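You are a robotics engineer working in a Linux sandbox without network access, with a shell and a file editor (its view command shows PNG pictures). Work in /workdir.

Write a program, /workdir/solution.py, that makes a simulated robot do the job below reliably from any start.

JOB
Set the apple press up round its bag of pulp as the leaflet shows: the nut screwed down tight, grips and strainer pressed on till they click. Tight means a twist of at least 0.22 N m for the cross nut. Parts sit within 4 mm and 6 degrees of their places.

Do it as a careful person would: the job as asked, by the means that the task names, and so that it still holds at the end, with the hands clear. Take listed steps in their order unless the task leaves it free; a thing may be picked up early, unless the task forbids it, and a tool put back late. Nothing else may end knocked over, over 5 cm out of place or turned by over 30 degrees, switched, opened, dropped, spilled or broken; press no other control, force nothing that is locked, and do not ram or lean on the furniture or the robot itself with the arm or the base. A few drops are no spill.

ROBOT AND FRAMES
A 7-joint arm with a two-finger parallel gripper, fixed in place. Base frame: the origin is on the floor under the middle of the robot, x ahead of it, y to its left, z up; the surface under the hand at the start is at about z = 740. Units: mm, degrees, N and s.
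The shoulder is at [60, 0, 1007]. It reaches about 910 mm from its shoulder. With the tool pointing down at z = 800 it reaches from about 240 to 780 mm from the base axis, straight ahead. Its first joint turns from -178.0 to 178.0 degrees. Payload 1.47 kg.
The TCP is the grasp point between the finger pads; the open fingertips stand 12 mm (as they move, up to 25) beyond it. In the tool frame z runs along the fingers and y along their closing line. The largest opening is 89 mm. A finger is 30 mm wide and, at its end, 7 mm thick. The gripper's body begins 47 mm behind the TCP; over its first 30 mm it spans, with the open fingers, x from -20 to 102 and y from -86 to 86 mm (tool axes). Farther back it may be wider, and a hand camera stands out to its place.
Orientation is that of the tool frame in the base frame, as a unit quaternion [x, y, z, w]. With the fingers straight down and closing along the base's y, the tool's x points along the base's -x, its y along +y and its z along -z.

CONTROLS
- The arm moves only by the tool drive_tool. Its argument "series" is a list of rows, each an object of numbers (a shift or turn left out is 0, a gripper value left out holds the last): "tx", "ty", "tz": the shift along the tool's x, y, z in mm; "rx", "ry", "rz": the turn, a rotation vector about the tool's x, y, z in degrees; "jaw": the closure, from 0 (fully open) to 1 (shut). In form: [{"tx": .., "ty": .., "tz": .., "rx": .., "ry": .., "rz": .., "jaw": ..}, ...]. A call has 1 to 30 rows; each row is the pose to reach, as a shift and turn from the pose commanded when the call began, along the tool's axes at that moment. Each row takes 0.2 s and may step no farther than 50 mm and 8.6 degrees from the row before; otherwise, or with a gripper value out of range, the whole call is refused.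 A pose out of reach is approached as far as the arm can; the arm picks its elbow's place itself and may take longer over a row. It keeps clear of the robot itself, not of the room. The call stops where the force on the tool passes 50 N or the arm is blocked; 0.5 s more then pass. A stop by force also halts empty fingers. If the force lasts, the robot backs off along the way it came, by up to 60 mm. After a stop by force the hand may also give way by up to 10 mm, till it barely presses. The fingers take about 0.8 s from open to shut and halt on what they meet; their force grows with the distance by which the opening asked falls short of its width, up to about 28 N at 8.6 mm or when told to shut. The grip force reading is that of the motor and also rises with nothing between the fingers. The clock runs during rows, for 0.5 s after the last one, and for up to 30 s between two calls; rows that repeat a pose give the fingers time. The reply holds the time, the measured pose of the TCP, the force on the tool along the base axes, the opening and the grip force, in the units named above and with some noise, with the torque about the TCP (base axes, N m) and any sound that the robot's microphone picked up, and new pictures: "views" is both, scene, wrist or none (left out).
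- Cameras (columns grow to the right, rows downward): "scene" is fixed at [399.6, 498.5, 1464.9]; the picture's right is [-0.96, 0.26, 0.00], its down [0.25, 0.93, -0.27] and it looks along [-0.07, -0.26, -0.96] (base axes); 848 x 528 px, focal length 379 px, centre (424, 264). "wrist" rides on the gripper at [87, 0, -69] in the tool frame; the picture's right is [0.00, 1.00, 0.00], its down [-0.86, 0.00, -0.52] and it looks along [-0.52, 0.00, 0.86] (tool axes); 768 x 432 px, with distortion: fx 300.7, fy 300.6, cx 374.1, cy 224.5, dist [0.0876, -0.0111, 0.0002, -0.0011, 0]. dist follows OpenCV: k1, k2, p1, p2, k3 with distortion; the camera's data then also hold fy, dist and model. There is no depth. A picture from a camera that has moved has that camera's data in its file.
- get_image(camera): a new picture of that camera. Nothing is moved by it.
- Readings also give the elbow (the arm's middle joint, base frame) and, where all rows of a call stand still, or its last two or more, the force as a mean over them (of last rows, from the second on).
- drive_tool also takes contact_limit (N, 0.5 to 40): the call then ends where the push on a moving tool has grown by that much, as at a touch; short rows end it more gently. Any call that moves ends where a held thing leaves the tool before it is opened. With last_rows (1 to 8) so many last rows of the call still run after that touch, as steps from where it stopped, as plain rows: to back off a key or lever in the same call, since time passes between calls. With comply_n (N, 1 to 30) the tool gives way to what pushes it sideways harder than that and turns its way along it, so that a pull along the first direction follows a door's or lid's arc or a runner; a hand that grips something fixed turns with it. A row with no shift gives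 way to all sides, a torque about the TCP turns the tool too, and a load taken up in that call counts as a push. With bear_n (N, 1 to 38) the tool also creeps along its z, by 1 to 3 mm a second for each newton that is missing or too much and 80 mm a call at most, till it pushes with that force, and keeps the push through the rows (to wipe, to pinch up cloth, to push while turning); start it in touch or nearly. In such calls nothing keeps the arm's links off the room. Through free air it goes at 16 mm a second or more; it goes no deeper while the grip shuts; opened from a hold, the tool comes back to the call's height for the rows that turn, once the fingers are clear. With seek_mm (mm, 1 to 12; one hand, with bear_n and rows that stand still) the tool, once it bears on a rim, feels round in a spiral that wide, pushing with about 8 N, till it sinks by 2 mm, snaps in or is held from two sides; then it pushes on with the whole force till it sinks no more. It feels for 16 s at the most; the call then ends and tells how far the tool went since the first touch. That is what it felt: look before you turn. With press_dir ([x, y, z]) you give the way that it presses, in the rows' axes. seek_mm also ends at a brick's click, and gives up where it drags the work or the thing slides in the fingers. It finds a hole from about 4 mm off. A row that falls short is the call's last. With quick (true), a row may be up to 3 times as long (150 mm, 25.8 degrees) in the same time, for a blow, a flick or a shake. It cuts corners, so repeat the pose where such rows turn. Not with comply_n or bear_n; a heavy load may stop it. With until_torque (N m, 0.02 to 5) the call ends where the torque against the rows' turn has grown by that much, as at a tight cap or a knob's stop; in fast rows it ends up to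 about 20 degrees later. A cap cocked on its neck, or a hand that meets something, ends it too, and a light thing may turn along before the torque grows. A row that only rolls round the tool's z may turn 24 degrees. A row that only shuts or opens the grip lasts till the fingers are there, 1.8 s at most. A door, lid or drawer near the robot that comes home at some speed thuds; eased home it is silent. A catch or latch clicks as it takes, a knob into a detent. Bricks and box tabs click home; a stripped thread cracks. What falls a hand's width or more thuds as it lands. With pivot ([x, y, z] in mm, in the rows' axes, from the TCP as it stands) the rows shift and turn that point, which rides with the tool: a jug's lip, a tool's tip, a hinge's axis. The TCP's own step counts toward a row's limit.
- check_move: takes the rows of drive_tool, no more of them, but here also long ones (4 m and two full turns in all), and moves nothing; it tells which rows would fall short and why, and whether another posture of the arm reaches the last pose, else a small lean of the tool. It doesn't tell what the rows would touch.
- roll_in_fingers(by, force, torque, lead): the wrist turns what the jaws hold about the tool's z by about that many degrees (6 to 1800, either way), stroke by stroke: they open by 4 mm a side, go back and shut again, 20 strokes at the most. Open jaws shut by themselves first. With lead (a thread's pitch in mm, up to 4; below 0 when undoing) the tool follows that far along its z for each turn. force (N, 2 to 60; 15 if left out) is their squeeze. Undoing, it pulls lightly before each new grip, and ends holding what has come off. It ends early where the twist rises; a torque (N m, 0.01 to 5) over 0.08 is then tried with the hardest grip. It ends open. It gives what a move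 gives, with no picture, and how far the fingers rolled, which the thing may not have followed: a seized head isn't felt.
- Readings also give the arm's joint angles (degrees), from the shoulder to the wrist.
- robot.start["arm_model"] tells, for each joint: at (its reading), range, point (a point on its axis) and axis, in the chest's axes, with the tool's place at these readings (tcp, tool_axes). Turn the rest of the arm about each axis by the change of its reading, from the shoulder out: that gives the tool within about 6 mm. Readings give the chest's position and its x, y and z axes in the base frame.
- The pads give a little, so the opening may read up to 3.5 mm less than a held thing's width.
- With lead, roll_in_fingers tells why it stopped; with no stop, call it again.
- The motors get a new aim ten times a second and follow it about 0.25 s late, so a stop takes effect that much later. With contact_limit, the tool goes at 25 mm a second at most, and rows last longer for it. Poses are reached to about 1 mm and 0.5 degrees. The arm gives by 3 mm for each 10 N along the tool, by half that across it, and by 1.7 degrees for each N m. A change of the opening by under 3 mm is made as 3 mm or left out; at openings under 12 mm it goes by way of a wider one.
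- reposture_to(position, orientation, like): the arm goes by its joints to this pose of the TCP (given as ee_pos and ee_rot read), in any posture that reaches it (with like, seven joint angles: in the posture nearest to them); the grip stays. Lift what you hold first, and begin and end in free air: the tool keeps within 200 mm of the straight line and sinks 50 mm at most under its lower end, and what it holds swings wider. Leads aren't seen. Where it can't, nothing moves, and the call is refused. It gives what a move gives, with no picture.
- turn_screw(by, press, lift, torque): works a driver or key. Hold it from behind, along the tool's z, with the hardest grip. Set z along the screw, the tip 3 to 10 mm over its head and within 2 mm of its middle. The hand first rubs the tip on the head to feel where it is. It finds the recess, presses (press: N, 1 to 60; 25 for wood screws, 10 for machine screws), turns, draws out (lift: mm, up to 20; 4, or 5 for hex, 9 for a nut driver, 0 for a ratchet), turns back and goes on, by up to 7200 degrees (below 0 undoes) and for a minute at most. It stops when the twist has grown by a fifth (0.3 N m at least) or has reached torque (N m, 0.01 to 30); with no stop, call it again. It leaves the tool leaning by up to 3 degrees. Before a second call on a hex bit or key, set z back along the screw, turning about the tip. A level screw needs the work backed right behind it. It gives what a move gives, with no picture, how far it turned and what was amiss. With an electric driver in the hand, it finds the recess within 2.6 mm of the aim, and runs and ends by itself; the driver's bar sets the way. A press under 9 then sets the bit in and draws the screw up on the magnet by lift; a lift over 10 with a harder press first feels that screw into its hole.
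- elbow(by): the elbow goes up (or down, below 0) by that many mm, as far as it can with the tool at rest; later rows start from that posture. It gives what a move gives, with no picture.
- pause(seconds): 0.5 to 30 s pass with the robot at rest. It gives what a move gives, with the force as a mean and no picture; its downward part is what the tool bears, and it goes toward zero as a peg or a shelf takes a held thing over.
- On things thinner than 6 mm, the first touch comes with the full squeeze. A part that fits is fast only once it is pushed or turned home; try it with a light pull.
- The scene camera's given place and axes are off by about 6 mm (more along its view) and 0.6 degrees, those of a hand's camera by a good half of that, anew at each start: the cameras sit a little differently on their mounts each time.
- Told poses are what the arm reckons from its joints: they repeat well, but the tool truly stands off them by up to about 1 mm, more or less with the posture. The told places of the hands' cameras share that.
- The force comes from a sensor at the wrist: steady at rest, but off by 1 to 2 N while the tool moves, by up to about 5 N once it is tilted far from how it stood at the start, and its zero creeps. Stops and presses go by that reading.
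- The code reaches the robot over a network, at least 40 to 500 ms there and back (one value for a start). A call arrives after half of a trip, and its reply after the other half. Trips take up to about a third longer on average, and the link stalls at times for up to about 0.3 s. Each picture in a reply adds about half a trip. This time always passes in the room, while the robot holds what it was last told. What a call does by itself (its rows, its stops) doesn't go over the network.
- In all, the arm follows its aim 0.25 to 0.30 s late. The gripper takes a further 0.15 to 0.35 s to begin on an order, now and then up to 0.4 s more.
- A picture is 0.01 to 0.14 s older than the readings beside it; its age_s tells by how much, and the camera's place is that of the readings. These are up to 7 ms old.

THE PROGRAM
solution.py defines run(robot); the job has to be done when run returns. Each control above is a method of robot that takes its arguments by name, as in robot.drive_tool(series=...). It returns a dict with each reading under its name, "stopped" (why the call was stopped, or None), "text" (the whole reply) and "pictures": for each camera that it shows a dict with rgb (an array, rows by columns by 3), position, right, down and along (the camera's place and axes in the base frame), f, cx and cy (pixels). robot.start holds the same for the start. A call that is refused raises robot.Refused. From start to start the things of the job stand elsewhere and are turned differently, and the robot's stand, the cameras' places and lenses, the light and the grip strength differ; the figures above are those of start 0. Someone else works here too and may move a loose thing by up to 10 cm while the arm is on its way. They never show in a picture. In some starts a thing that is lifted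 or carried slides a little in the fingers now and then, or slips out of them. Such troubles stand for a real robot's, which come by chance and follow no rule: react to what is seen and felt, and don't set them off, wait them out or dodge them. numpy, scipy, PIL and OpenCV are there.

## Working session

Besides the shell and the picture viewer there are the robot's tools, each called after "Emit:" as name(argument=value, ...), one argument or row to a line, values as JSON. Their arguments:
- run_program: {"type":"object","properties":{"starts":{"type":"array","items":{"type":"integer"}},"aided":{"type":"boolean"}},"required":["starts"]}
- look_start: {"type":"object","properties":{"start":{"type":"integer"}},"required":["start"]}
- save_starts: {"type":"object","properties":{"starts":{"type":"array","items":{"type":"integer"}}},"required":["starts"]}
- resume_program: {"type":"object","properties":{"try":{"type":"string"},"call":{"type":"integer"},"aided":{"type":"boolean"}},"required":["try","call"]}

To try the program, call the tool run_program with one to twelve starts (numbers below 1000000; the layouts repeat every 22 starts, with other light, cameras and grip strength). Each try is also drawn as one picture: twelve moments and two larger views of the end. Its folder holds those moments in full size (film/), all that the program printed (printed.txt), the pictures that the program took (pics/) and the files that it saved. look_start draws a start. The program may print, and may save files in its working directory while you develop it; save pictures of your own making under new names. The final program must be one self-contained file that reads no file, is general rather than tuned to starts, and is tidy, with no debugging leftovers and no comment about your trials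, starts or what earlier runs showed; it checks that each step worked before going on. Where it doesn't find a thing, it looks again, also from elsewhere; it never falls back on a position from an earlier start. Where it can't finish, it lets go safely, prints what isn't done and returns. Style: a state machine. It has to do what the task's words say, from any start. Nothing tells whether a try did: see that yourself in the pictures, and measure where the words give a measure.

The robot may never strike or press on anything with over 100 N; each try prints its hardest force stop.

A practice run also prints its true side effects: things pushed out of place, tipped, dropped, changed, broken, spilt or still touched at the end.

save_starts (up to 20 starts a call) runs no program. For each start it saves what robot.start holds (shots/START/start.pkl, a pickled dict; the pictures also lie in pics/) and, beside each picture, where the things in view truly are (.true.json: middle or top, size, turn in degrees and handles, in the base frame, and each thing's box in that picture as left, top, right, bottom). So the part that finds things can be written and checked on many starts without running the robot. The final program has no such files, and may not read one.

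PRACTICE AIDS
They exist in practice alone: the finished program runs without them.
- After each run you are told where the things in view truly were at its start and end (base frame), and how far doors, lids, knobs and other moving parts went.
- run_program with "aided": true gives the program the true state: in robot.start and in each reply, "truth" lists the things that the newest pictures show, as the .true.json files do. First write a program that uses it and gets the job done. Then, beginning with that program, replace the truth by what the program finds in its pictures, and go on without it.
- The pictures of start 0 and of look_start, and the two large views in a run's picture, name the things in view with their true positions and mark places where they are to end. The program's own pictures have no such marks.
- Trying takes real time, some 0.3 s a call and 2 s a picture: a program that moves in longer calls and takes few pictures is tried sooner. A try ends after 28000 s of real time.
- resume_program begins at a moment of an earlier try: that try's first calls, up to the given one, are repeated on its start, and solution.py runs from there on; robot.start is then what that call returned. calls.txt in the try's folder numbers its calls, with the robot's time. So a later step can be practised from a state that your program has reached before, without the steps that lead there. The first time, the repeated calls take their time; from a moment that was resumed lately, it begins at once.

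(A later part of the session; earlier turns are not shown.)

```bash
cd /workdir; cat src/f_planning.py
```

```text
# ---------------------------------------------------------------- choosing a grasp

def all_round(z, width):
    return [((0, 0, z), turn(z=a)[:3, 0], width, 0.0) for a in range(0, 180, 15)]


def slat(k, z, cost):
    return apply(turn(z=16.3 * k), (79.6, 0, z)), turn(z=16.3 * k)[:3, 0], 8.8, cost


X, Y = np.eye(3)[:2]
SLATS = [((77.5, 0, 97), X, 13.0, 0.0), *[slat(k, 97, 0.5 * abs(k)) for k in (-5, -3, -2, 2, 3, 5)],
         *[slat(k, 8, 2.0) for k in (-5, -2, 2, 5)]]
# Where the pads may take a part: a point, the closing line, the width there and a cost.
HANDLES = {
    "green half": SLATS, "red half": SLATS,
    "pin": all_round(96, 18.8) + all_round(99, 18.8),
    "half plate": [((CRIB, y, 27), X, 22.0, abs(y) / 50) for y in range(-24, 25, 8)] + [((37.6, 0, 7), X, 73.5, 3.0)],
    "block": [((x, 0, 16), Y, 22.0, abs(x) / 25) for x in range(-40, 41, 10)]
    + [((x, 0, 12), axis, width, 3.0) for x in (-53, -20, 0, 20, 53) for axis, width in ((Y, 22.0), (UP, 24.0))],
    "thrust plate": all_round(20, 33.6),
    "nut": [((0, 0, 16), Y, 30.0, 0.0), ((0, 0, 8), Y, 30.0, 1.0), ((0, 0, 12), UP, 24.0, 0.0)]
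    + [((x, 0, z), X, 9.6, 0.0) for x in (-PEG_X, PEG_X) for z in (32, 35)],
    "grip": all_round(27, 24.0) + [((0, 0, 22), UP, 44.0, 1.0)],
    "dish": [((x, 0, 35), X, 3.0, 0.3) for x in (-48.5, 48.5)]
    + [((x, y, 35), Y, 3.0, 0.5) for x in (-24, 24) for y in (-26.5, 26.5)]
    + [((x, 0, z), Y, 56.0, 2.0 * (z < 20)) for x in (-28, 28) for z in (10, 34)] + [((x, 0, 22), UP, 44.0, 2.0) for x in (-40, 40)],
    "strainer": all_round(31, 27.6) + all_round(35, 27.6),
}
BITES = {4: 0.6, 8: 0.15, 12: 0.0}
SIDEWAYS = {-11: 0.8, -8: 0.3, 0: 0.0, 8: 0.3, 11: 0.8}
STEEPEST, TIGHTEST, FAR, BACK = 72.0, 1.0, 16.0, 36.0
FIT, SHIFT, TIP, TOPPLE = "fit it", "shift it on the bench", "tip it upright", "let it topple"


class Grasps:
    """All the ways to hold one kind of part, as poses of the tool in the part's frame."""

    def __init__(self, kind):
        rows = []
        for point, across, width, cost in HANDLES[kind]:
            first = unit(np.cross(np.cross(across, UP if abs(across[2]) < 0.5 else Y), across))
            for y, angle in itertools.product((across, -across), range(0, 360, 10)):
                frame = shift(*point)
                frame[:3, :3] = np.c_[np.cross(y, first), y, first] @ turn(y=angle)[:3, :3]
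                rows += [(frame @ shift(-side, 0, bite - fingertip(width)), width, cost + BITES[bite] + SIDEWAYS[side])
                         for bite in BITES for side in SIDEWAYS]
        self.shape, self.fits = SHAPES[kind], {}
        self.tools, self.widths, self.costs = (np.array(column) for column in zip(*rows))
        self.tips = np.array([fingertip(width) for width in self.widths])
        if kind == "pin":
            eyes = self.tools[:, :3, :3] @ CAMERA_AT + self.tools[:, :3, 3]
            shaft_span = np.degrees(np.arccos((unit(eyes) * unit(eyes - 80 * UP)).sum(1)))
            self.costs += 0.3 * np.maximum(13 - shaft_span, 0)

    def suit(self, purpose):
        """Which grasps suit a purpose: the nut is tipped by a peg, fitted along its axis and else taken by its hub."""
        if self.shape is not SHAPES["nut"]:
            return np.ones(len(self.tools), bool)
        along_axis = (self.tools[:, 2, 2] < -0.999) & (length(self.tools[:, :2, 3]) < 1)
        return {TIP: self.widths < 12, FIT: along_axis}.get(purpose, self.widths > 12)

    def above(self, pose, floor):
        """Which grasps lean no more than they may and keep the hand above the floor, with the part at this pose."""
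        upward, heights = pose[2, :3] @ self.tools[:, :3, :3], self.tools[:, :3, 3] @ pose[2, :3] + pose[2, 3]
        tips = self.tips * upward[:, 2] - 15 * np.abs(upward[:, 0]) - (self.widths / 2 + 16) * np.abs(upward[:, 1])
        usable = (heights + tips > floor + 2) & (-upward[:, 2] > np.cos(np.radians(STEEPEST)))
        usable[usable] = heights[usable] + (upward[usable] @ HAND.corners.T).min(1) > floor + 6
        return usable

    def fit(self, k):
        """Whether the hand touches the part with its pads alone."""
        if k not in self.fits:
            self.fits[k] = all(gap((shape, self.tools[k]), (self.shape, np.eye(4))) > 1.0
                               for shape in (finger_shape(self.widths[k] + 5), HAND))
        return self.fits[k]


def gap(one, other):
    """A lower bound of the distance between two things, each (shape, pose), up to FAR."""
    least = FAR
    for (shape, pose), (body, place) in ((one, other), (other, one)):
        between = inverse(place) @ pose
        middle = apply(between, shape.middle)
        if length(middle - np.clip(middle, body.low, body.high)) > shape.radius + FAR:
            return FAR
        points = apply(between, shape.points)
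        points = points[((points > body.low - FAR) & (points < body.high + FAR)).all(1)]
        if len(points):
            least = min(least, body.distance(points).min())
    return least


class Move:
    """What is to be done with a part: where the tool picks it and how the tool then holds it (both in the
    part's frame), its width there, the opening to come with, how far it comes in along the fingers,
    and the poses on the part's way, the last one its goal."""

    def __init__(self, part, purpose, pick, tool, width, opening, back, route):
        self.part, self.purpose, self.pick, self.tool, self.width = part, purpose, pick, tool, width
        self.opening, self.back, self.route, self.origin = opening, back, route, part.pose


class Planner:
    """Chooses grasps that the arm reaches and that keep the hand clear of everything."""
    RISES = (20, 55, 100, 160, 230)

    def __init__(self, site, kinematics):
        self.site, self.kinematics, self.grasps = site, kinematics, {}

    def grasps_of(self, kind):
        if kind not in self.grasps:
            self.grasps[kind] = Grasps(kind)
        return self.grasps[kind]

    def postures(self, tools):
        """The joint angles for tool poses, and a cost for each that is infinite out of reach."""
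        keys = np.round(np.c_[tools[:, :3, 3] / 14, tools[:, :3, 1:3].reshape(-1, 6) * 12]).astype(int)
        _, first, which = np.unique(keys, axis=0, return_index=True, return_inverse=True)
        joints, reached = self.kinematics.solve(tools[first])
        lifts = np.clip(BENCH_Z + SPINDLE_Z + 70 - tools[first, 2, 3], 50, 110)
        lifted, liftable = self.kinematics.solve([shift(z=lift) @ tool for lift, tool in zip(lifts, tools[first])])
        strain = np.maximum(self.kinematics.strain(joints), self.kinematics.strain(lifted))
        strain[~reached | ~liftable | (np.abs(lifted - joints).max(1) > 60)] = np.inf
        lean = np.degrees(np.arccos(np.clip(-tools[:, 2, 2], -1, 1)))
        slant = np.degrees(np.arccos(np.clip(-tools[:, 2, :3] @ CAMERA_VIEW, -1, 1)))
        return joints[which.ravel()], strain[which.ravel()] + 0.5 * (lean / 45) ** 2 + 0.3 * (slant / 50) ** 2 + np.abs(tools[:, 2, 1])

    def clearance(self, tools, opening, joints, but=()):
        """How near the hand and arm come to anything at these tool poses and above the first and last of them."""
        centres, radii = self.kinematics.links(joints)
        things, least = self.site.things(*but) + self.site.bounds, min(FAR, (centres[:, 2] - radii).min() - self.site.bench_z)
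        ends = [tools[0]] + [tools[-1]] * bool(np.abs(tools[-1] - tools[0])[:2].max() > 0.1)
        for tool in [*tools[::-1], *(shift(z=rise) @ end for rise in self.RISES for end in ends)]:
            balls = centres + tool[:3, 3] - tools[-1][:3, 3]
            for shape, pose in things:
                least = min(least, gap((finger_shape(opening), tool), (shape, pose)), gap((HAND, tool), (shape, pose)) - 1.5)
                if shape is not self.site.bounds[-1][0]:
                    least = min(least, (shape.distance(apply(inverse(pose), balls)) - radii).min())
                if least < TIGHTEST:
                    return least
        return least

    def crowding(self, tools, opening, joints, but=()):
        """A cost that grows as the clearance shrinks."""
        clear = self.clearance(tools, opening, joints, but)
        return np.inf if clear < TIGHTEST else 5 / clear - 5 / FAR

    def tilted(self, part, angle):
        """The part's pose with its far side raised by an angle, as fingers that reach out so will leave it."""
        outward = unit((part.centre - self.kinematics.shoulder) * [1, 1, 0])
        pose = about(part.centre, turn(*angle * np.cross(outward, UP))) @ part.pose
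        return shift(z=apply(part.pose, part.shape.corners)[:, 2].min() - apply(pose, part.shape.corners)[:, 2].min()) @ pose

    def choose(self, parts, purpose, routes, shun, tilt=0.0):
        """The best move of one of the parts along one of the routes, or None.  Shunned grasps cost more."""
        grasps, floor = self.grasps_of(parts[0].kind), self.site.bench_z
        origins, goals = [self.tilted(part, tilt) for part in parts], [route[-1] for route in routes]
        pickable = [grasps.suit(purpose) & grasps.above(origin, floor) for origin in origins]
        placeable = [grasps.above(goal, floor) & np.any(pickable, 0) for goal in goals]
        if not np.any(placeable):
            return None
        pick_joints, pick_costs = self.posture_table(origins, grasps, pickable & np.any(placeable, 0))
        place_joints, place_costs = self.posture_table(goals, grasps, np.array(placeable))
        costs = pick_costs[:, None] + place_costs[None] + grasps.costs
        for tool in shun:
            costs += 0.8 * (np.einsum("nij,ij->n", grasps.tools[:, :3, :3], tool[:3, :3]) > 2.9)
        known, best, lowest = {}, None, np.inf
        for p, r, k in zip(*np.unravel_index(np.argsort(costs, axis=None), costs.shape)):
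            cost, part, tool, width = costs[p, r, k], parts[p], grasps.tools[k], grasps.widths[k]
            if cost >= lowest - 0.1 or len(known) > (400 if best else 2500):
                break
            if not grasps.fit(k):
                continue
            grasp, opening = origins[p] @ tool, width + 14 + tilt / 3
            ends = [([pose @ tool for pose in routes[r]], width + 8, place_joints[r, k]), ([grasp], opening, pick_joints[p, k])]
            keys = [(np.round(np.array(tools)[[0, -1], :3] * [30, 30, 30, 1]).astype(int).tobytes(), wide) for tools, wide, _ in ends]
            for key, end in zip(keys, ends):
                if key not in known and cost + sum(known.get(key, 0) for key in keys) < lowest:
                    known[key] = self.crowding(*end, [part])
            cost += sum(known.get(key, np.inf) for key in keys)
            back = self.way_in(part, grasp, opening, pick_joints[p, k]) if cost < lowest else None
            if back is not None:
                best, lowest = Move(part, purpose, inverse(part.pose) @ grasp, tool, width, opening, back, routes[r]), cost
                best.cost = cost
        return best

    def way_in(self, part, grasp, opening, joints):
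        """0 if the fingers can come straight down to a grasp, BACK if they can come in lengthwise, else None."""
        def misses_part(tools):
            return all(gap((finger_shape(opening), tool), part) > 1 for tool in tools)
        if misses_part(shift(z=z) @ grasp for z in (0, 6, 14, 28, 50, 80)):
            return 0.0
        tools = [grasp @ shift(z=-BACK * share) for share in (1, 0.6, 0.3, 0)]
        if misses_part(tools) and self.clearance(tools, opening, joints, [part]) > TIGHTEST:
            return BACK if self.clearance(tools[:1], opening, joints) > TIGHTEST else None
        return None

    def best_route(self, part, hold, width, routes):
        """The best of the routes for a part that sits so in the fingers, or None if none is open."""
        ways = [np.array(route) @ inverse(hold) for route in routes]
        joints, costs = self.postures(np.array([tools[-1] for tools in ways]))
        best, lowest = None, np.inf
        for k in np.argsort(costs)[:40]:
            low = min(apply(ways[k][-1], shape.corners)[:, 2].min() for shape in (HAND, finger_shape(width + 8)))
            if costs[k] < lowest and low > self.site.bench_z + 1:
                cost = costs[k] + self.crowding(ways[k], width + 8, joints[k], [part])
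                best, lowest = (routes[k], cost) if cost < lowest else (best, lowest)
        return best

    def posture_table(self, poses, grasps, usable):
        """Joint angles and costs for each pose of a part and each grasp; infinite costs for those not usable."""
        which, ks = np.nonzero(usable)
        joints, costs = np.zeros((*usable.shape, 7)), np.full(usable.shape, np.inf)
        joints[which, ks], costs[which, ks] = self.postures(np.array(poses)[which] @ grasps.tools[ks])
        return joints, costs

    def pressing(self, point):
        """The best tool pose that has the shut fingertips on a point from above."""
        tools = np.array([shift(*point) @ tool_down(heading, pitch) @ shift(z=-fingertip(0))
                          for heading in range(0, 360, 15) for pitch in (0, -8, 8)])
        joints, costs = self.postures(tools)
        costs += 20 * (1 + tools[:, 2, 2])
        for k in np.flatnonzero(np.isfinite(costs)):
            costs[k] += self.crowding([shift(z=8) @ tools[k]], 0, joints[k])
        if np.isinf(costs.min()):
            raise Trouble("the fingers can't get at it")
        return tools[costs.argmin()]

    def view_of(self, part):
        """A tool pose over the press from which the hand camera sees a part there."""
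        way = bearing(part.centre - self.kinematics.shoulder)
        views = np.array([viewpoint(part.centre, way + side, 25, max(BENCH_Z + 480 - part.centre[2], 200))
                          for side in range(90, 271, 30)])
        return views[self.postures(views)[1].argmin()]

    def next_move(self, parts, routes, shun):
        """A move that gains something; else one that lays a part where there is such a move; else one that lets it topple."""
        move, rests = self.gaining_move(parts, routes, shun), RESTS[parts[0].kind]
        for tilt, part in itertools.product((0, 16, 22, 28), parts):
            for rest in [resting(part.shape, -part.pose[2, :3]), *rests[:2] * (tilt == 0)]:
                move = move or self.shifting(part, [rest], shun, lambda: self.gaining_move([part], routes, ()), tilt)
        for rest, angle, part in itertools.product(rests[:2], (20, 35, 50, 62), parts):
            if move is None and np.abs(rest[2, :3] - part.pose[2, :3]).max() > 0.3:
                move = self.choose([part], TOPPLE, self.to_free_spots(part, self.toppling(part.shape, rest, angle)), shun)
        return move

    def gaining_move(self, parts, routes, shun):
        """The move that fits one of the parts, else one that stands a part upright, else None."""
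        move, upright = self.choose(parts, FIT, routes, shun), RESTS[parts[0].kind][0]
        for part in parts:
            if move is None and part.pose[2, 2] < 0.8 < upright[2, 2]:
                move = self.tipping(part, shun) or self.shifting(part, [upright], shun, lambda: True)
        return move

    @staticmethod
    def toppling(shape, rest, angle):
        """The poses that lean by an angle from a resting pose, and from which a shape surely falls back into it."""
        def down(lean, way):
            return -(turn(*turn(z=way)[:3, 0] * lean) @ rest)[2, :3]
        return [grounded(shape, down(angle, way)) for way in range(0, 360, 90)
                if resting(shape, down(angle + 10, way))[2, :3] @ rest[2, :3] > 0.9]

    def to_free_spots(self, part, poses):
        """Routes that set a part down in one of these poses, turned any way, where the bench is free."""
        return [[shift(*spot + UP * z) @ turn(z=yaw) @ pose for z in (25, 0)]
                for spot in self.free_spots(part) for pose in poses for yaw in range(0, 360, 30)]

    def shifting(self, part, poses, shun, useful, tilt=0.0):
        """A move to a free spot of the bench, where the part, in one of these poses, has to pass a test."""
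        here, routes = part.pose, self.to_free_spots(part, poses)
        for _ in range(12):
            move = self.choose([part], SHIFT, routes, shun, tilt)
            if move is None:
                break
            part.pose = move.route[-1]
            passed, part.pose = useful(), here
            if passed:
                return move
            routes = [route for route in routes if np.abs(route[-1] - move.route[-1])[:3, :3].max() > 0.1]
        return None

    def tipping(self, nut, shun):
        """The move that rolls a nut from its side over the rim of its hub; None for any other part."""
        if nut.kind != "nut" or abs(nut.pose[2, 2]) > 0.7:
            return None
        bore = nut.pose[:3, 2]
        axis, angle = unit(np.cross(bore, UP)), angle_between(bore, UP)
        rim = nut.pose[:3, 3] - HUB_RADIUS * np.cross(axis, bore)
        return self.choose([nut], TIP, [[shift(z=0.6 * share) @ about(rim, turn(*axis * angle * share)) @ nut.pose
                                         for share in np.linspace(0, 1, 7)[1:]]], shun)

    def free_spots(self, part, count=3):
        """Points of the bench with room round them, handy for the arm."""
        site = self.site
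        grid = np.dstack(np.meshgrid(*[np.arange(a + 60, b - 59, 20) for a, b in zip(site.low, site.high)]))
        spots = apply(site.press.pose, level(grid.reshape(-1, 2), 0))
        room = np.minimum(grid - site.low, site.high - grid).min(-1).ravel() + 30
        for (shape, pose), z in itertools.product(site.things(part), (8, 66)):
            room = np.minimum(room, shape.distance(apply(inverse(pose), spots + z * UP)))
        room -= part.shape.radius
        reach = length((spots - self.kinematics.shoulder)[:, :2])
        cost = np.maximum(70 - room, 0) + 0.3 * np.abs(reach - 450) + 0.03 * length(spots - part.centre) + 1e4 * (room < 12)
        chosen = []
        while len(chosen) < count and cost.min() < 1e4:
            chosen.append(spots[cost.argmin()])
            cost[length(spots - chosen[-1]) < 90] = np.inf
        return chosen
```

```bash
cd /workdir; sed -n 1,290p src/h_job.py
```

```text
# ---------------------------------------------------------------- the job

NEAR_PRESS = np.array([2.0, 2.0, 1.0, 0.15, 0.15, 0.3])
SLIDES = (4, 8, 12, -5)
SLIPS = [shift(x) for x in (3, -3, 6, -6)] + [turn(y=angle) for angle in (9, -9, 20, -20)]
HOPS = [(0, 0), (1.4, 0), (-1.4, 0), (0, 1.4), (0, -1.4), (2, 2), (-2, -2), (2, -2), (-2, 2)]
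ON_THREAD = np.array([1.5, 1.5, 5.0, 0.5, 0.5, 6.0])
WRIST_END, CRANK, TIGHT, FIRMEST = 168.0, 46.0, 0.38, 44.0


class Job:
    """A state machine: each state is a method that returns the next state."""
    TRIES = 16

    def __init__(self, robot):
        self.robot, self.arm = robot, Arm(robot)
        self.site = self.planner = self.move = None
        self.steps, self.tries, self.shunned = list(LEAFLET), 0, []
        self.held = self.hold = self.first_hold = self.grasped_at = self.planned_in = self.placed = self.last_seen = None
        self.drift, self.trail, self.fastened, self.tight_at = np.eye(4), [], False, 0.0

    @property
    def step(self):
        return self.steps[0]

    @property
    def frame(self):
        return self.step.frame(self.site.assembly)

    def run(self):
        state = self.survey
        while state:
            try:
                state = state()
            except (Trouble, self.robot.Refused) as trouble:
                print(f"{self.steps[0].kind if self.steps else 'end'}: {trouble}")
                state = self.recover if self.steps else None

    # ---- moving and looking

    def is_clear(self, tool):
        """Whether the hand and what it holds have room at a tool pose."""
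        moving = [(finger_shape(self.arm.opening), tool), (HAND, tool)] + ([(self.held.shape, tool @ self.hold)] if self.held else [])
        standing = self.site.things(self.held) + self.site.bounds if self.site else []
        return all(gap(one, other) > 10 for one in moving for other in standing)

    def can_stand(self, tool, opening):
        """Whether the arm reaches a pose, and has ample room there and above it."""
        joints, reached = self.arm.kinematics.solve(tool)
        return reached[0] and (self.planner is None or self.planner.clearance([tool], opening, joints[0]) > 10)

    def travel(self, goal, opening=None):
        """Carries the hand and what it holds over everything on the bench to a pose."""
        points = [finger_shape(0).corners, HAND.corners]
        if self.held:
            points.append(apply(self.hold, self.held.shape.corners))
        hang = max(-(np.vstack(points) @ pose[2, :3]).min() for pose in (self.arm.aim, goal))
        tops = [apply(pose, shape.corners)[:, 2].max() for shape, pose in self.site.fitted] if self.site else []
        self.arm.travel(goal, max([BENCH_Z + SPINDLE_Z, *tops]) + 60 + hang, self.is_clear, opening)

    def views_of(self, point, sides, distance):
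        """Pictures of a point from these sides of the way to it, as far as the arm gets there."""
        pictures, way = [], bearing(point - self.arm.kinematics.shoulder)
        for side in sides:
            views = [viewpoint(point, way + side, pitch, distance) for pitch in (31 if side == 180 else 0, 15, 40, 52)]
            for view in [view for view in views if self.can_stand(view, MAX_OPENING)][:1]:
                self.travel(view, MAX_OPENING)
                pictures.append(self.arm.look())
        return pictures

    def sweep(self, aside=0.0):
        """Pictures of the whole bench, which the scene camera tells the direction of."""
        arm, shoulder = self.arm, self.arm.kinematics.shoulder
        scene = Picture(self.robot.get_image(camera="scene")["pictures"]["scene"], Camera())
        bench = scene.on_level(np.argwhere(scene.colours[::4, ::4] == BENCH)[:, ::-1] * 4, BENCH_Z) - shoulder
        ways = bearing(bench[length(bench[:, :2]) < 900].T)
        ways = (np.mean(np.percentile(ways, [2, 98])) if len(ways) > 50 else 0) + aside + np.arange(-60, 61, 30)
        pictures = []
        for way in ways if bearing(arm.pose[:3, 3] - shoulder) < ways.mean() else ways[::-1]:
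            self.travel(shift(*shoulder[:2]) @ turn(z=way) @ shift(470, 0, BENCH_Z + 420) @ tool_down(180, 32), MAX_OPENING)
            pictures.append(arm.look())
        return pictures

    def read_hold(self, picture):
        """Measures how the part sits in the fingers: as it was grasped, as it was last seen, slid or swung."""
        part, tool, others = self.held, self.arm.pose, self.seen_things(self.held)
        pads, last = tool @ shift(z=fingertip(self.move.width) - 8), tool @ self.hold
        down = -unit(UP - tool[2, 1] * tool[:3, 1])
        guesses = [(0, tool @ self.first_hold, WIDE), (0.03, last, COARSE[1:])]
        guesses += [(0.03, last, WIDE)] * (self.hold is not self.first_hold)
        guesses += [(0.05, shift(*slide * down) @ last, WIDE) for slide in SLIDES]
        guesses += [(0.06, pads @ slip @ inverse(pads) @ last, COARSE[1:]) for slip in SLIPS]
        rating, kk = -1, 0
        for cost, guess, rounds in guesses:
            if rating < 0.6 or cost < 0.06:
                pose = in_fingers(part.shape, guess, pads, picture, rounds + FINE, others)
                merit = support(part.shape, pose, [picture], others) - cost
                kk = cost if merit > rating else kk
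                rating, part.pose = (merit, pose) if merit > rating else (rating, part.pose)
        self.log("hold", rating, kk, as_vector(inverse(pads) @ part.pose @ inverse(self.first_hold) @ inverse(tool) @ pads))
        if rating < 0.25:
            raise Trouble("it isn't seen in the fingers")
        self.hold = inverse(tool) @ part.pose

    def has_hold(self):
        return self.arm.opening > max(self.move.width - 5.5, 0.6)

    def check_hold(self):
        if not self.has_hold():
            raise Trouble("it left the fingers")

    def seen_things(self, *but):
        """The things of the site where the latest picture of the press has them."""
        return [(shape, self.drift @ pose) for shape, pose in self.site.things(*but)]

    def read_press(self, picture, part):
        """Measures how far the press stands from where the arm, in this posture, takes it to be."""
        frame, self.site.spindle.pose = self.site.press.pose @ shift(z=BAG_Z), self.site.press.pose
        self.drift = fit([thing for thing in self.site.assembly if thing is not part], [picture], NEAR_PRESS, frame,
                         WIDE[1:] + FINE, [(part.shape, self.drift @ part.pose)])
        self.log("press", as_vector(inverse(frame) @ self.drift @ frame))

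    def read_part(self, part):
        """Measures a part at the press in a new picture, and tells how well the picture bears it out."""
        picture = self.arm.look()
        self.read_press(picture, part)
        others, guesses, spread = self.seen_things(part), [self.drift @ part.pose], LOOSE
        if part.kind == "nut" and self.step.kind == "nut" and length((part.pose - self.site.spindle.pose)[:2, 3]) < 5:
            guesses = [self.drift @ self.site.spindle.pose @ shift(z=NUT_Z + height) @ turn(z=angle)
                       for height in (0, 5, 10) for angle in range(0, 180, 6)]
            guesses, spread = sorted(guesses, key=lambda pose: -likeness(part.shape, pose, [picture], others))[:4], ON_THREAD
        poses = [refine(part.shape, guess, [picture], spread, WIDE[len(guesses) == 1:] + FINE, others) for guess in guesses]
        rating, pose = max(((support(part.shape, pose, [picture], others), pose) for pose in poses), key=lambda pair: pair[0])
        part.pose = inverse(self.drift) @ pose
        self.site.refresh(self.step.concerned(self.site.assembly), picture, self.drift)
        return rating, picture

    def tool_for(self, pose):
        """The tool's pose that has the held part at this pose of the site."""
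        return self.drift @ pose @ inverse(self.hold)

    def rise(self, height):
        """Goes straight up, gently at first, as far as the arm reaches."""
        poses = [shift(z=z) @ self.arm.aim for z in (3, 8, 16, 30, 50, 80, height) if z <= height]
        reached = self.arm.kinematics.solve(poses)[1]
        self.arm.follow([pose for k, pose in enumerate(poses) if k < 4 or reached[k]])

    def log(self, *values):
        pass

    # ---- states

    def survey(self):
        arm, sweep = self.arm, self.sweep(15 * (self.tries % 3) * (-1) ** self.tries)
        sight_fingers(sweep, arm.pose, arm.opening)
        view = TopView(sweep, shift(z=BENCH_Z), (-100, -700), (800, 700))
        rated = [best_fit("press", guess, sweep, []) for guess in view.guesses(SHAPES["press"], np.eye(4), 3)]
        rating, press = max(rated, key=lambda pair: pair[0], default=(0, None))
        if rating < 0.3:
            raise Trouble("the press isn't in view")
        pictures = sweep + self.views_of(apply(press.pose, 90 * UP), (180, 265, 95, 20), 370)
        upright = shift(*press.pose[:3, 3]) @ turn(z=bearing(press.pose[:2, 0]))
        press.pose = fit([(press.shape, upright), (SHAPES["spindle"], upright)], pictures, (6, 6, 2, 0, 0, 3), upright,
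                         COARSE[1:] + FINE + FINE, camera=arm.camera) @ upright
        self.log("press rating", rate(press, pictures, []), support(*press, pictures, []), likeness(*press, pictures, []), as_vector(press.pose), as_vector(arm.camera.mount))
        if rate(press, pictures, []) < 0.55:
            raise Trouble("the press isn't seen well")
        self.site = Site(press, pictures, arm.kinematics.shoulder)
        self.site.search(STOCK, pictures)
        self.planner, self.tries = Planner(self.site, arm.kinematics), 0
        self.log("survey", as_vector(press.pose), as_vector(arm.camera.mount), [k for k in STOCK if self.site.missing(k)])
        return self.plan

    def plan(self):
        if not self.steps:
            return self.finish
        self.tries += 1
        if self.tries > self.TRIES:
            return self.give_up
        step = self.step
        parts = [thing for thing in self.site.loose if thing.kind == step.kind]
        if not parts:
            raise Trouble("it isn't in view")
        self.placed = next((part for part in parts if step.has(part, self.frame, self.fastened)), None)
        if self.placed:
            self.travel(self.planner.view_of(self.placed), MAX_OPENING)
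            return self.inspect
        misplaced = [part for part in parts if self.site.on_press(part)]
        self.move = self.planner.next_move(misplaced or parts, step.routes(self.frame), self.shunned)
        if self.move is None:
            self.site.loose = [thing for thing in self.site.loose if thing not in parts]
            raise Trouble("no grasp fits")
        self.planned_in = self.frame
        self.log("plan", step.kind, self.move.purpose, self.move.cost, self.move.part.centre, apply(self.move.tool, [0, 0, fingertip(self.move.width)]), self.move.tool[2, [0, 2]])
        return self.approach

    def approach(self):
        """Goes over the part and checks that it and its neighbours still lie as they were seen."""
        move, site, part = self.move, self.site, self.move.part
        ready, before = part.pose @ move.pick @ shift(z=-move.back), part.centre
        height = max(ready[2, 3] + 55, site.bench_z + 150)
        hovers = [shift(z=height - pose[2, 3]) @ pose for pose in (ready @ shift(z=-back) for back in (60, 30, 0))]
        self.travel(next((pose for pose in hovers[:-1] if self.can_stand(pose, move.opening)), hovers[-1]), move.opening)
        self.drift = np.eye(4)
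        if site.on_press(part):
            rating, picture = self.read_part(part)
        else:
            picture = self.arm.look()
            rating = site.find_again(part, picture)
        self.log("seen", rating, part.centre - before)
        if rating < Site.LIKELY:
            site.loose.remove(part)
        if site.review([picture], before) or rating < Site.LIKELY:
            self.last_seen = move.origin
            return self.search
        change = as_vector(inverse(move.origin) @ part.pose)
        return self.grasp if length(part.centre - before) < 9 and length(change[3:]) < 12 else self.plan

    def grasp(self):
        arm, move = self.arm, self.move
        goal = self.grasped_at = self.drift @ move.part.pose @ move.pick
        ready = goal @ shift(z=-move.back)
        arm.follow([shift(z=arm.aim[2, 3] - ready[2, 3]) @ ready, shift(z=50) @ ready])
        arm.settle(shift(z=42) @ ready, 0.8)
        if not arm.drive(arm.line(ready, 5) + arm.line(goal, 5, ready), contact_limit=5):
            if length((arm.pose - goal)[:3, 3]) > 2.5:
                raise Trouble("the fingers met something on the way down")
            arm.move(shift(z=1) @ arm.aim)
        arm.set_opening(0)
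        self.log("grasp", arm.opening, move.width, as_vector(inverse(self.grasped_at) @ arm.pose), arm.force)
        if not -4.5 < arm.opening - move.width < 2.5 or arm.opening < 0.6:
            raise Trouble("the fingers didn't close on it")
        self.hold = self.first_hold = inverse(move.tool)
        self.drift = np.eye(4)
        if move.purpose == TIP:
            return self.tip
        self.held = move.part
        return self.lift

    def tip(self):
        """Rolls the nut upright, with its weight on the bench."""
        arm, move = self.arm, self.move
        aside = self.grasped_at @ inverse(move.origin @ move.tool)
        rows, last = [], arm.aim
        for pose in move.route:
            rows += arm.line(aside @ pose @ move.tool, start=last)
            last = rows[-1]
        if not arm.drive(rows + [last], contact_limit=12):
            raise Trouble("it met something as it was tipped")
        self.log("tipped", arm.opening, arm.force, arm.torque)
        self.held = move.part
        return self.release

    def lift(self):
        self.fastened, self.arm.heard = False, ""
        if not self.arm.move(shift(z=8) @ self.arm.aim, 4, contact_limit=15):
            self.check_hold()
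            self.held = None
            raise Trouble("it is stuck")
        self.rise(110 if self.grasped_at[2, 3] < BENCH_Z + 220 else 60)
        self.log("lifted", self.arm.opening, self.arm.force, self.arm.torque)
        self.check_hold()
        self.read_hold(self.arm.look())
        return self.carry

    def carry(self):
        """Takes the part to the start of its route; if it has slid in the fingers, of a route that is still open."""
        move = self.move
        if self.has_slid():
            routes = self.step.routes(self.planned_in) if move.purpose == FIT else [move.route]
            move.route = self.planner.best_route(self.held, self.hold, move.width, routes)
            if move.route is None:
                raise Trouble("it has slid too far in the fingers")
            move.tool = inverse(self.hold)
        self.travel(shift(z=4) @ self.tool_for(move.route[0]))
        self.check_hold()
        return self.line_up

    def has_slid(self):
        slip = as_vector(self.hold @ self.move.tool)
        return length(slip[:3]) > 4 or length(slip[3:]) > 4

    def line_up(self):
        """Takes the part along its route to just over its place, measuring on the way."""
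        arm, move = self.arm, self.move
        for k in range(len(move.route) - 1):
            if k and not arm.move(self.tool_for(move.route[k]), 5, contact_limit=5):
                raise Trouble("it met something on the way in")
```

```bash
cd /workdir; sed -n 291,560p src/h_job.py
```

```text
            if k == 0 or move.route[k][2, 3] < move.route[k - 1][2, 3] - 1:
                self.centre_on(k)
            self.trail.append(arm.aim)
        return self.lower

    def centre_on(self, k):
        """Brings the held part to a pose of its route by what the pictures show of it and of what it has to meet."""
        arm, move, site = self.arm, self.move, self.site
        for _ in range(3):
            before, picture = self.tool_for(move.route[k]), arm.look()
            self.read_hold(picture)
            if move.purpose == FIT:
                self.held.pose = inverse(self.drift) @ self.held.pose
                self.read_press(picture, self.held)
                self.held.pose = inverse(self.drift) @ arm.pose @ self.hold
                site.refresh(self.step.concerned(site.assembly), picture, self.drift)
                move.route = [self.frame @ inverse(self.planned_in) @ pose for pose in move.route]
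                self.log("frame", as_vector(inverse(site.press.pose) @ self.frame), as_vector(inverse(self.planned_in) @ self.frame))
                self.planned_in = self.frame
            if self.has_slid() and self.planner.best_route(self.held, self.hold, move.width, [move.route]) is None:
                raise Trouble("it has slid too far in the fingers")
            change = as_vector(inverse(before) @ self.tool_for(move.route[k]))
            arm.settle(self.tool_for(move.route[k]))
            self.check_hold()
            if length(change[:3]) < 3 and length(change[3:]) < 3:
                break

    def descend(self, aside, slack):
        """Lowers the part, shifted aside, till it touches.  Tells how far over its goal it then is."""
        arm, goal = self.arm, self.tool_for(self.move.route[-1])
        if self.move.purpose == FIT and self.step.gate:
            gate = self.step.frame(self.site.assembly, self.step.gate)
            over = shift(*aside) @ self.tool_for(gate @ inverse(self.frame) @ self.move.route[-1])
            way = [shift(z=arm.aim[2, 3] - goal[2, 3]) @ over] * 2
            if not arm.drive(way + arm.line(shift(z=18) @ over, 1.5, way[0]), contact_limit=3.5):
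                return arm.pose[2, 3] - goal[2, 3]
        goal = shift(*aside) @ goal
        way = [shift(z=arm.aim[2, 3] - goal[2, 3]) @ goal] * 2
        way += arm.line(shift(z=-5) @ goal, max(1.2, (way[0][2, 3] - goal[2, 3] + 5) / 27), way[0])
        arm.drive(way, contact_limit=3.5)
        return arm.pose[2, 3] - goal[2, 3]

    def lower(self):
        """Lowers the part till it touches.  If that comes too early, it measures again and tries beside:
        the way that a bevel pushes it, else round about."""
        arm, step, fitting = self.arm, self.step, self.move.purpose == FIT
        slack, hops, aside = step.slack if fitting else 4.0, iter(HOPS), np.zeros(2)
        for attempt in range(len(HOPS) + 1 if fitting else 2):
            if attempt:
                arm.move(shift(z=self.tool_for(self.move.route[-2])[2, 3] - arm.aim[2, 3]) @ arm.aim, 6)
                self.centre_on(-2)
            idle, height = arm.force, self.descend(aside, slack)
            self.check_hold()
            self.log("lowered", attempt, height, bool(arm.stopped), aside @ self.site.press.pose[:2, :2])
            if fitting and height >= slack:
                height -= arm.pose[2, 3]
                if attempt and step.bearers in (BY_SPINDLE, BY_TRAY) and step.turns is ANY_TURN:
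                    arm.bear([arm.aim] * 2, 8, seek_mm=4)
                else:
                    arm.drive([shift(z=-2) @ arm.aim] * 3)
                height += arm.pose[2, 3]
                self.log("pushed", height, (arm.force - idle) @ self.site.press.pose[:3, :3])
            if height < slack:
                return self.start_thread if step.kind == "nut" and fitting else self.release
            push = (arm.force - idle)[:2]
            aside = aside + 0.9 * unit(push) if length(push) > 1.4 and length(aside) < 3 else self.site.press.pose[:2, :2] @ next(hops, (0, 0))
        raise Trouble("it doesn't go into its place")

    def start_thread(self):
        """Gives the nut its first part of a turn, bearing on it lightly."""
        arm, centre = self.arm, (self.arm.aim @ self.hold)[:3, 3]
        angles = np.arange(6, min(180, WRIST_END - arm.joints[6]), 6)
        arm.bear([about(centre, turn(z=-angle)) @ arm.aim for angle in angles], 3, until_torque=0.3)
        self.log('started', 'z', (inverse(self.drift @ self.site.press.pose) @ arm.pose @ self.hold)[2, 3], 'j7', arm.joints[6], 'F', arm.force, 'T', arm.torque, arm.opening, arm.stopped)
        return self.release

    def release(self):
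        arm, part, move = self.arm, self.held, self.move
        part.pose, self.held, self.trail = inverse(self.drift) @ arm.pose @ self.hold, None, []
        arm.set_opening(move.width + 8)
        if abs(arm.aim[2, 1]) > 0.3 or move.purpose == TOPPLE:
            arm.move(arm.aim @ shift(z=-BACK), 8, opening=move.width + 14)
        self.rise(70 if arm.aim[2, 3] < BENCH_Z + 260 else 45)
        if move.purpose == FIT:
            self.placed, self.fastened = part, "snap" in arm.heard
            part.pose = shift(z=min(0, move.route[-1][2, 3] - part.pose[2, 3])) @ part.pose
            return self.inspect
        if move.purpose == TOPPLE:
            self.site.loose.remove(part)
            self.last_seen = part.pose
            return self.search
        part.pose = self.site.settled(part)
        return self.plan

    def inspect(self):
        """Checks that the part sits in its place, and goes on to fasten it or to the next step."""
        part, step, site = self.placed, self.step, self.site
        rating, picture = self.read_part(part)
        self.log("placed", rating, as_vector(inverse(self.frame @ step.seat_of(part, self.frame)) @ part.pose))
        if rating < 0.4:
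            site.loose.remove(part)
            raise Trouble("it isn't seen in its place")
        if not step.has(part, self.frame, self.fastened):
            self.placed, self.fastened = None, False
            return self.plan
        if step.proud and not self.fastened:
            return self.spin if part.kind == "nut" else self.press_home
        part.seat = step.seat_of(part, self.frame)
        if not step.proud:
            x, y, _ = apply(inverse(site.press.pose), part.centre) - apply(part.seat, part.shape.middle)
            yaw = bearing((inverse(site.press.pose @ part.seat) @ part.pose)[:2, 0])
            part.pose = site.press.pose @ shift(x, y) @ part.seat @ about(part.shape.middle, turn(z=yaw))
            site.refresh([part], picture, self.drift)
        site.loose.remove(part)
        site.fitted.append(part)
        self.steps.pop(0)
        self.move, self.placed, self.tries, self.shunned, self.fastened = None, None, 0, [], False
        if part.kind == "nut":
            self.tight_at = bearing(part.pose[:2, 0])
        if part.kind == "grip": self.log("nut back", wrap(bearing(site.assembly[NUT].pose[:2, 0]) - self.tight_at))
        if part.kind == "grip" and wrap(bearing(site.assembly[NUT].pose[:2, 0]) - self.tight_at) > 5:
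            return self.spin
        return self.plan

    def crank(self, angle):
        """The tool's pose that has the shut fingertips beside the nut's hub, in this direction from it."""
        point = apply(self.drift @ self.site.spindle.pose, (NUT_Z + 10) * UP) + CRANK * turn(z=angle)[:3, 0]
        return shift(*point) @ tool_down(bearing(self.site.press.centre - self.arm.kinematics.shoulder) + 180) @ shift(z=-fingertip(0))

    def twist(self, idle):
        """The tool's twist on the nut in N m, from how its readings differ from the idle ones."""
        arm = self.arm
        lever = (arm.pose - self.drift @ self.site.spindle.pose)[:3, 3] / 1000
        return arm.torque[2] - idle[1][2] + np.cross(lever, arm.force - idle[0])[2]

    def spin(self):
        """Pushes the nut round by its bar with the shut fingers, slowly as it gets stiff, till it is tight."""
        arm, nut = self.arm, self.placed or self.site.assembly[NUT]
        angle = first = bearing(nut.pose[:2, 0]) + 90
        self.travel(shift(z=50) @ self.crank(angle), 0)
        if not arm.move(self.crank(angle), 5, contact_limit=4):
            raise Trouble("the fingers met something on the way down")
        arm.rest()
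        idle, wary = (arm.force, arm.torque), 0
        while self.twist(idle) < TIGHT:
            if first - angle > 10 * 360:
                raise Trouble("the thread doesn't take it")
            if wary > 0 or self.twist(idle) > 0.12:
                angle, wary = angle - 3, wary - 1
                arm.drive([self.crank(angle)] * 3)
            else:
                stopped = not arm.drive([self.crank(angle - 10 * k) for k in range(1, 16)], contact_limit=5)
                angle += wrap(bearing((arm.aim - self.drift @ self.site.spindle.pose)[:2, 3]) - angle)
                wary = 6 * stopped
            self.log('spin', first - angle, self.twist(idle), arm.force - idle[0], bool(arm.stopped))
        arm.drive([self.crank(angle + back) for back in (5, 10, 15, 20, 25)])
        self.rise(50)
        arm.set_opening(60)
        if self.placed:
            self.fastened = True
            return self.inspect
        self.site.refresh([nut], arm.look(), self.drift)
        self.tight_at = bearing(nut.pose[:2, 0])
        return self.plan

    def press_home(self):
        """Presses on the part with the shut fingers, harder step by step, till it clicks."""
        arm, part = self.arm, self.placed
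        tool = self.planner.pressing(apply(part.pose, part.shape.high[2] * UP))
        self.travel(shift(z=35) @ tool, 0)
        self.read_press(arm.look(), part)
        tool = self.drift @ tool
        arm.settle(shift(z=6) @ tool)
        idle, arm.heard = arm.force, ""
        if arm.move(shift(z=-5) @ tool, 1.2, contact_limit=4) or arm.pose[2, 3] - tool[2, 3] > 4:
            raise Trouble("the fingers didn't come down on it")
        self.log("touch", (arm.pose - tool)[:3, 3], arm.force)
        while "snap" not in arm.heard and arm.force[2] - idle[2] < FIRMEST:
            sideways = 0.2 * (arm.force - idle)[:2]
            if not arm.drive([shift(*sideways, -2) @ arm.aim] * 2) or length((arm.pose - tool)[:3, 3]) > 7:
                raise Trouble("the fingers slid off it")
        self.log("pushed", (arm.aim - tool)[:3, 3], (arm.pose - tool)[:3, 3], arm.force, arm.heard)
        self.rise(70)
        arm.set_opening(50)
        self.fastened = True
        return self.inspect

    def recover(self):
        """Gets the hand empty and clear."""
        arm, trail = self.arm, self.trail
        self.tries, self.trail = self.tries + 1, []
        if self.tries > self.TRIES:
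            return self.give_up
        if self.site is None:
            return self.survey
        arm.rest(1.0)
        if self.move:
            self.shunned.append(self.move.tool)
        if self.held and self.has_hold():
            arm.follow([shift(z=max(0, pose[2, 3] - arm.aim[2, 3])) @ arm.aim for pose in trail[-1:]] + trail[::-1])
            return self.set_aside
        if self.held:
            self.held.pose = arm.pose @ self.hold
            self.site.loose.remove(self.held)
        if self.move and not self.placed:
            arm.set_opening(max(arm.opening + 8, self.move.width + 8))
        self.held = None
        self.rise(50)
        if self.placed or self.move:
            self.last_seen = (self.placed or self.move.part).pose
        return self.search

    def set_aside(self):
        """Finds a place to put the held part down: where it came from, else a free spot."""
        move, part, planner = self.move, self.held, self.planner
        back = [[shift(z=z) @ move.origin @ turn(z=yaw) for z in (50, 0)] for yaw in self.step.turns if move.origin[2, 2] > 0.99]
        choices = [back] if move.purpose == FIT and length((move.origin - self.site.press.pose)[:2, 3]) > 160 else []
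        choices += [planner.to_free_spots(part, [rest]) for rest in RESTS[part.kind][:2]]
        choices += [planner.to_free_spots(part, [grounded(part.shape, -(self.grasped_at @ self.hold)[2, :3])])]
        for routes in filter(None, choices):
            route = planner.best_route(part, self.hold, move.width, routes)
            if route:
                move.route, move.purpose, move.tool, self.drift = route, SHIFT, inverse(self.hold), np.eye(4)
                return self.carry
        return self.give_up

    def search(self):
        """Looks for what is missing: near where the trouble was, in its place, and then all over the bench."""
        site, step, last = self.site, self.step, self.last_seen
        self.move = self.placed = self.last_seen = None
        self.drift = np.eye(4)
        if last is not None:
            around = centre_of(SHAPES[step.kind], last)
            from_press = length((around - site.press.pose[:3, 3])[:2])
            around[2] = site.bench_z + (BAG_Z if from_press < 110 else 20)
            pictures = self.views_of(around, (180, 110, 250), 330)
            site.review(pictures, around)
            if site.missing(step.kind) and from_press < 250:
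                site.adopt(step.kind, [last, *step.seats(self.frame)], pictures, LOOSE)
            site.search(STOCK, pictures, around, every_side=True)
        if site.missing(step.kind):
            pictures = self.sweep(15 * (self.tries % 3) * (-1) ** self.tries)
            site.search(STOCK, pictures, every_side=True)
        self.log("searched", [(k, site.missing(k)) for k in STOCK if site.missing(k)])
        return self.plan

    def give_up(self):
        """Puts what the hand holds back where it was picked, lets go and goes up."""
        arm = self.arm
        try:
            if self.held and self.has_hold():
                self.travel(shift(z=60) @ self.grasped_at)
                arm.move(self.grasped_at, 3, contact_limit=4)
            arm.set_opening(arm.opening + 10)
            self.rise(80)
        except (Trouble, self.robot.Refused) as trouble:
            print(f"The hand couldn't be cleared: {trouble}")
        print("Not done:", ", ".join(step.kind for step in self.steps))

    def finish(self):
        self.arm.follow(self.arm.ascent(self.arm.aim, BENCH_Z + 440, self.is_clear), MAX_OPENING)
        print("The press is set up.")


def run(robot):
    Job(robot).run()
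```

```bash
cd /workdir; ls runs | tail -14; cat lg; cat tmp/base.py | head -80; cat tmp/v.py; cat tmp/ed.py; cat tmp/sm.py
```

```text
026_start76
026_start77
027_start67
027_start73
027_start78
027_start79
027_start80
027_start81
027_start82
027_start83
027_start84
027_start85
027_start86
027_start87
#!/bin/sh
# lg RUN FROM TO : log lines between two call numbers
awk -v a=$2 -v b=$3 '/^[a-z_]+ #/{n=substr($2,2)+0; if(n>=a&&n<=b) printf "\n%s %s:", $1, $2; next} n>=a&&n<=b{sub(/^ +/,""); gsub(/; the commanded.*/,""); printf " | %s", $0}' runs/$1/log.txt | grep -v ':$' | cut -c1-${4:-700}
import sys,pickle,glob,os,json,time
_src=''.join(open(f).read() for f in sorted(glob.glob('/workdir/src/[a-z]_*.py')))
with open(f'/workdir/tmp/sol{os.getpid()}.tmp','w') as _f: _f.write(_src)
os.replace(f'/workdir/tmp/sol{os.getpid()}.tmp','/workdir/tmp/sol.py')
sys.path.insert(0,'/workdir/tmp')
from sol import *
def load(s): return pickle.load(open(f'/workdir/shots/{s}/start.pkl','rb'))
KN={'half plate':'half plate','press block':'block','thrust plate':'thrust plate','blue juice dish':'dish','green basket half':'green half','red basket half':'red half','basket pin':'pin','cross nut':'nut','outlet strainer':'strainer','yellow grip':'grip'}
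def truth_pose(t):
    k=KN[t['name']];c=np.array(t['centre']);y=t['yaw'];S=SHAPES[k]
    if k.endswith(' half') or k=='half plate': R=turn(z=y+90)
    elif k=='dish': R=turn(z=y+90)
    elif k=='nut' and t['tilt']>45: R=turn(z=y)@turn(x=90)
    elif k=='grip' and t['tilt']>45: R=turn(z=y)@turn(y=90)
    else: R=turn(z=y)
    return k,shift(*c)@R@shift(*-S.middle)
def truths(s):
    out=[]
    for c in('scene','wrist'):
        for t in json.load(open(f'/workdir/shots/{s}/pics/000_{c}.true.json'))['things']:
            if not any(t['centre']==o['centre'] for o in out): out.append(t)
    return [truth_pose(t) for t in out]
def true_press(s):
    T=dict((k,T) for k,T in truths(s))['strainer'];y=round(bearing(T[:3,0])+90)
    return shift(T[0,3],T[1,3],740)@turn(z=y)@shift(90,-435)
def toolof(d):
    T=shift(*d['ee_pos']);T[:3,:3]=Rotation.from_quat(d['ee_rot']).as_matrix();return T
import sol
class _Dummy:
    survey=plan=carry=None
class _U(pickle.Unpickler):
    def find_class(s,m,n): return _Dummy if m=='__main__' else super().find_class(m,n)
    def persistent_load(s,k): return getattr(sol,k[6:],_Dummy) if k.startswith('class:') else FEET if k=='feet' else SHAPES[k]
def rundir(r): return glob.glob(f'/workdir/runs/{r}*')[0]
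def look(r,n):
    d=_U(open(f'{rundir(r)}/look{n}.pkl','rb')).load();cam=Camera();cam.mount=d['mount'];T=d['told']
    d['pic']=Picture(dict(rgb=cv2.imdecode(d['rgb'],1),right=T[:3,0],down=T[:3,1],along=T[:3,2],position=T[:3,3],f=d['focal'][0],fy=d['focal'][1],cx=d['centre'][0],cy=d['centre'][1],dist=d['lens']),cam);d['pic'].fingers=[(finger_shape(d['opening']),d['tool'])]
    return d
def looks(r): return sorted(int(f.split('look')[-1][:-4]) for f in glob.glob(f'{rundir(r)}/look*.pkl'))
def state(r,n): return _U(open(f'{rundir(r)}/st{n}.pkl','rb')).load()
def draw(pic,things,scale=1,extra=()):
    im=cv2.resize(pic.rgb.astype(np.uint8),None,fx=scale,fy=scale,interpolation=cv2.INTER_CUBIC)
    for k,t in enumerate(things):
        e=Edges(pic,*t,[o for o in things if o is not t])
        for p in e.pixels: cv2.circle(im,tuple(((p+.5)*scale-.5).round().astype(int)),1 if scale>1.5 else 0,(255,0,255),-1)
    for sh,T in extra:
        for p in pic.project(apply(T,sh.points)):
            if pic.holds(p): cv2.circle(im,tuple(((p+.5)*scale-.5).round().astype(int)),1,(0,255,255),-1)
    return im
def save(im,name='a'): cv2.imwrite(f'/workdir/tmp/{name}.png',im[...,::-1])
np.set_printoptions(suppress=True,precision=2,linewidth=160)
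def true_site(s):
    ref=pickle.load(open('/workdir/tmp/site19.pkl','rb'));P=true_press(s);K=Kinematics(load(s))
    site=Site.__new__(Site);site.press=Thing('press',P);site.fitted=[];site.spindle=Thing('spindle',P);site.low,site.high=ref.low,ref.high
    site.fixtures=[(sh,P) for sh,_ in ref.fixtures];site.bounds=[(sh,P) for sh,_ in ref.bounds[:-1]]+[(ref.bounds[-1][0],shift(*K.shoulder))]
    site.loose=[Thing(k,T) for k,T in truths(s)]+[Thing('rack',P@shift(-35,435))]
    return site,K
def runpics(r,cam):
    out=[]
    for f in sorted(glob.glob(f'{rundir(r)}/pics/*wrist.png')):
        if not os.path.exists(f[:-3]+'json'): continue
        d=json.load(open(f[:-3]+'json'));d['rgb']=cv2.imread(f)[...,::-1];out.append((os.path.basename(f),d))
        if len(out)>12: break
    return out
from base import *
# v.py RUN n[:x0,y0,x1,y1[,scale]] ...
r=sys.argv[1];ims=[]
for a in sys.argv[2:]:
    n,*c=a.split(':')
    d=look(r,int(n));site=d['site'];pic=d['pic']
    things=[(sh,d['drift']@T) for sh,T in site.things(d['held'])]
    if d['held']: things.append((d['held'].shape,d['tool']@d['hold']))
    c=[int(v) for v in c[0].split(',')] if c else [0,0,768,432,1]
    s=c[4] if len(c)>4 else max(1,768//(c[2]-c[0]))
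    im=draw(pic,things,s);raw=draw(pic,[],s)
    cut=lambda im:im[c[1]*s:c[3]*s,c[0]*s:c[2]*s]
    ims.append(np.hstack([cut(raw),cut(im)]))
w=max(i.shape[1] for i in ims)
save(np.vstack([np.pad(i,((0,0),(0,w-i.shape[1]),(0,0))) for i in ims]))
def edit(p,*pairs):
    p='/workdir/'+p;s=open(p).read()
    for a,b in zip(pairs[::2],pairs[1::2]):
        assert s.count(a)==1,(p,a,s.count(a))
        s=s.replace(a,b)
    open(p,'w').write(s)
def between(p,a,b,new):
    p='/workdir/'+p;s=open(p).read();i=s.index(a);j=s.index(b,i+1) if b else len(s)
    open(p,'w').write(s[:i]+new+s[j:])
import glob,re,sys,collections
# summary of a batch: attempts per kind, troubles, drops
att=collections.defaultdict(list)
for f in sorted(glob.glob(f'/workdir/runs/{sys.argv[1]}*/log.txt')):
    kind=None;st=None;n=0;ev=[];last=None
    for l in open(f):
        m=re.match(r'   plan (.*?) (fit it|shift it|tip it|let it)',l)
        if m:
            kind=m.group(1)
            if m.group(2)!='fit it' and not(kind=='nut' and m.group(2)=='tip it'): ev.append(f'#{n} {kind} {m.group(2)}')
        m=re.match(r'([a-z_]+) #(\d+)',l)
        if m:
            if st=='lower' and last is not None: att[kind].append(last+1)
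            st,n=m.group(1),int(m.group(2));last=None
        m=re.match(r'   lowered (\d+)',l)
        if m: last=int(m.group(1))
        if 'TROUBLE' in l: ev.append(f'#{n} {kind} {st}: '+l.strip()[8:])
        if 'left the tool' in l: ev.append(f'#{n} {kind} DROP')
        if 'passed its limit' in l: ev.append(f'#{n} {kind} {st} FORCE')
        if 'searched' in l and '[]' not in l: ev.append(f'#{n} {l.strip()}')
        m=re.match(r'   nut back (\S+)',l)
        if m and abs(float(m.group(1)))>1.5: ev.append(f'#{n} nut back {m.group(1)}')
        m=re.match(r'   hold (\S+) (\S+) \[(.*)\]',l)
        if m:
            v=[float(x) for x in m.group(3).split()]
            if st!='lower' and (max(abs(v[0]),abs(v[2]))>3 or abs(v[4])>4 or abs(v[3])>2.5 or float(m.group(1))<.5): ev.append(f'#{n} {kind} hold {m.group(1)} {v}')
        m=re.match(r'   (placed|seen) (\S+)',l)
        if m and float(m.group(2))<.55: ev.append(f'#{n} {kind} {l.strip()}')
    print(f.split('/')[3],st,n);[print('     ',e) for e in ev]
for k,v in att.items(): print(k,dict(sorted(collections.Counter(v).items())))
```

```bash
cd /workdir; grep -h -i "would meet\|out of reach" runs/027*/log.txt | cut -c1-420 | sort | uniq -c | sort -rn | head -30
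```

```text
      6       drive_tool.out of reach, approached as far as the arm can: row 2 (row 2: the arm would meet the robot's body; short by 8.0 mm and 0.0 degrees)
      5       drive_tool.out of reach, approached as far as the arm can: row 1 (row 1: the arm would meet the robot's body; short by 3.0 mm and 0.0 degrees)
      2       drive_tool.out of reach, approached as far as the arm can: row 2 (row 2: the arm would meet the robot's body; short by 6.0 mm and 0.0 degrees)
      1       drive_tool.out of reach, approached as far as the arm can: row 5 (row 5: the arm would meet the robot's body; short by 7.0 mm and 0.0 degrees)
      1       drive_tool.out of reach, approached as far as the arm can: row 5 (row 5: the arm would meet the robot's body; short by 20.0 mm and 0.0 degrees)
      1       drive_tool.out of reach, approached as far as the arm can: row 5 (row 5: the arm would meet the robot's body; short by 10.0 mm and 1.0 degrees)
      1       drive_tool.out of reach, approached as far as the arm can: row 4 (row 4: the arm would meet the robot's body; short by 5.0 mm and 0.0 degrees)
      1       drive_tool.out of reach, approached as far as the arm can: row 4 (row 4: the arm would meet the robot's body; short by 20.0 mm and 0.0 degrees)
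```

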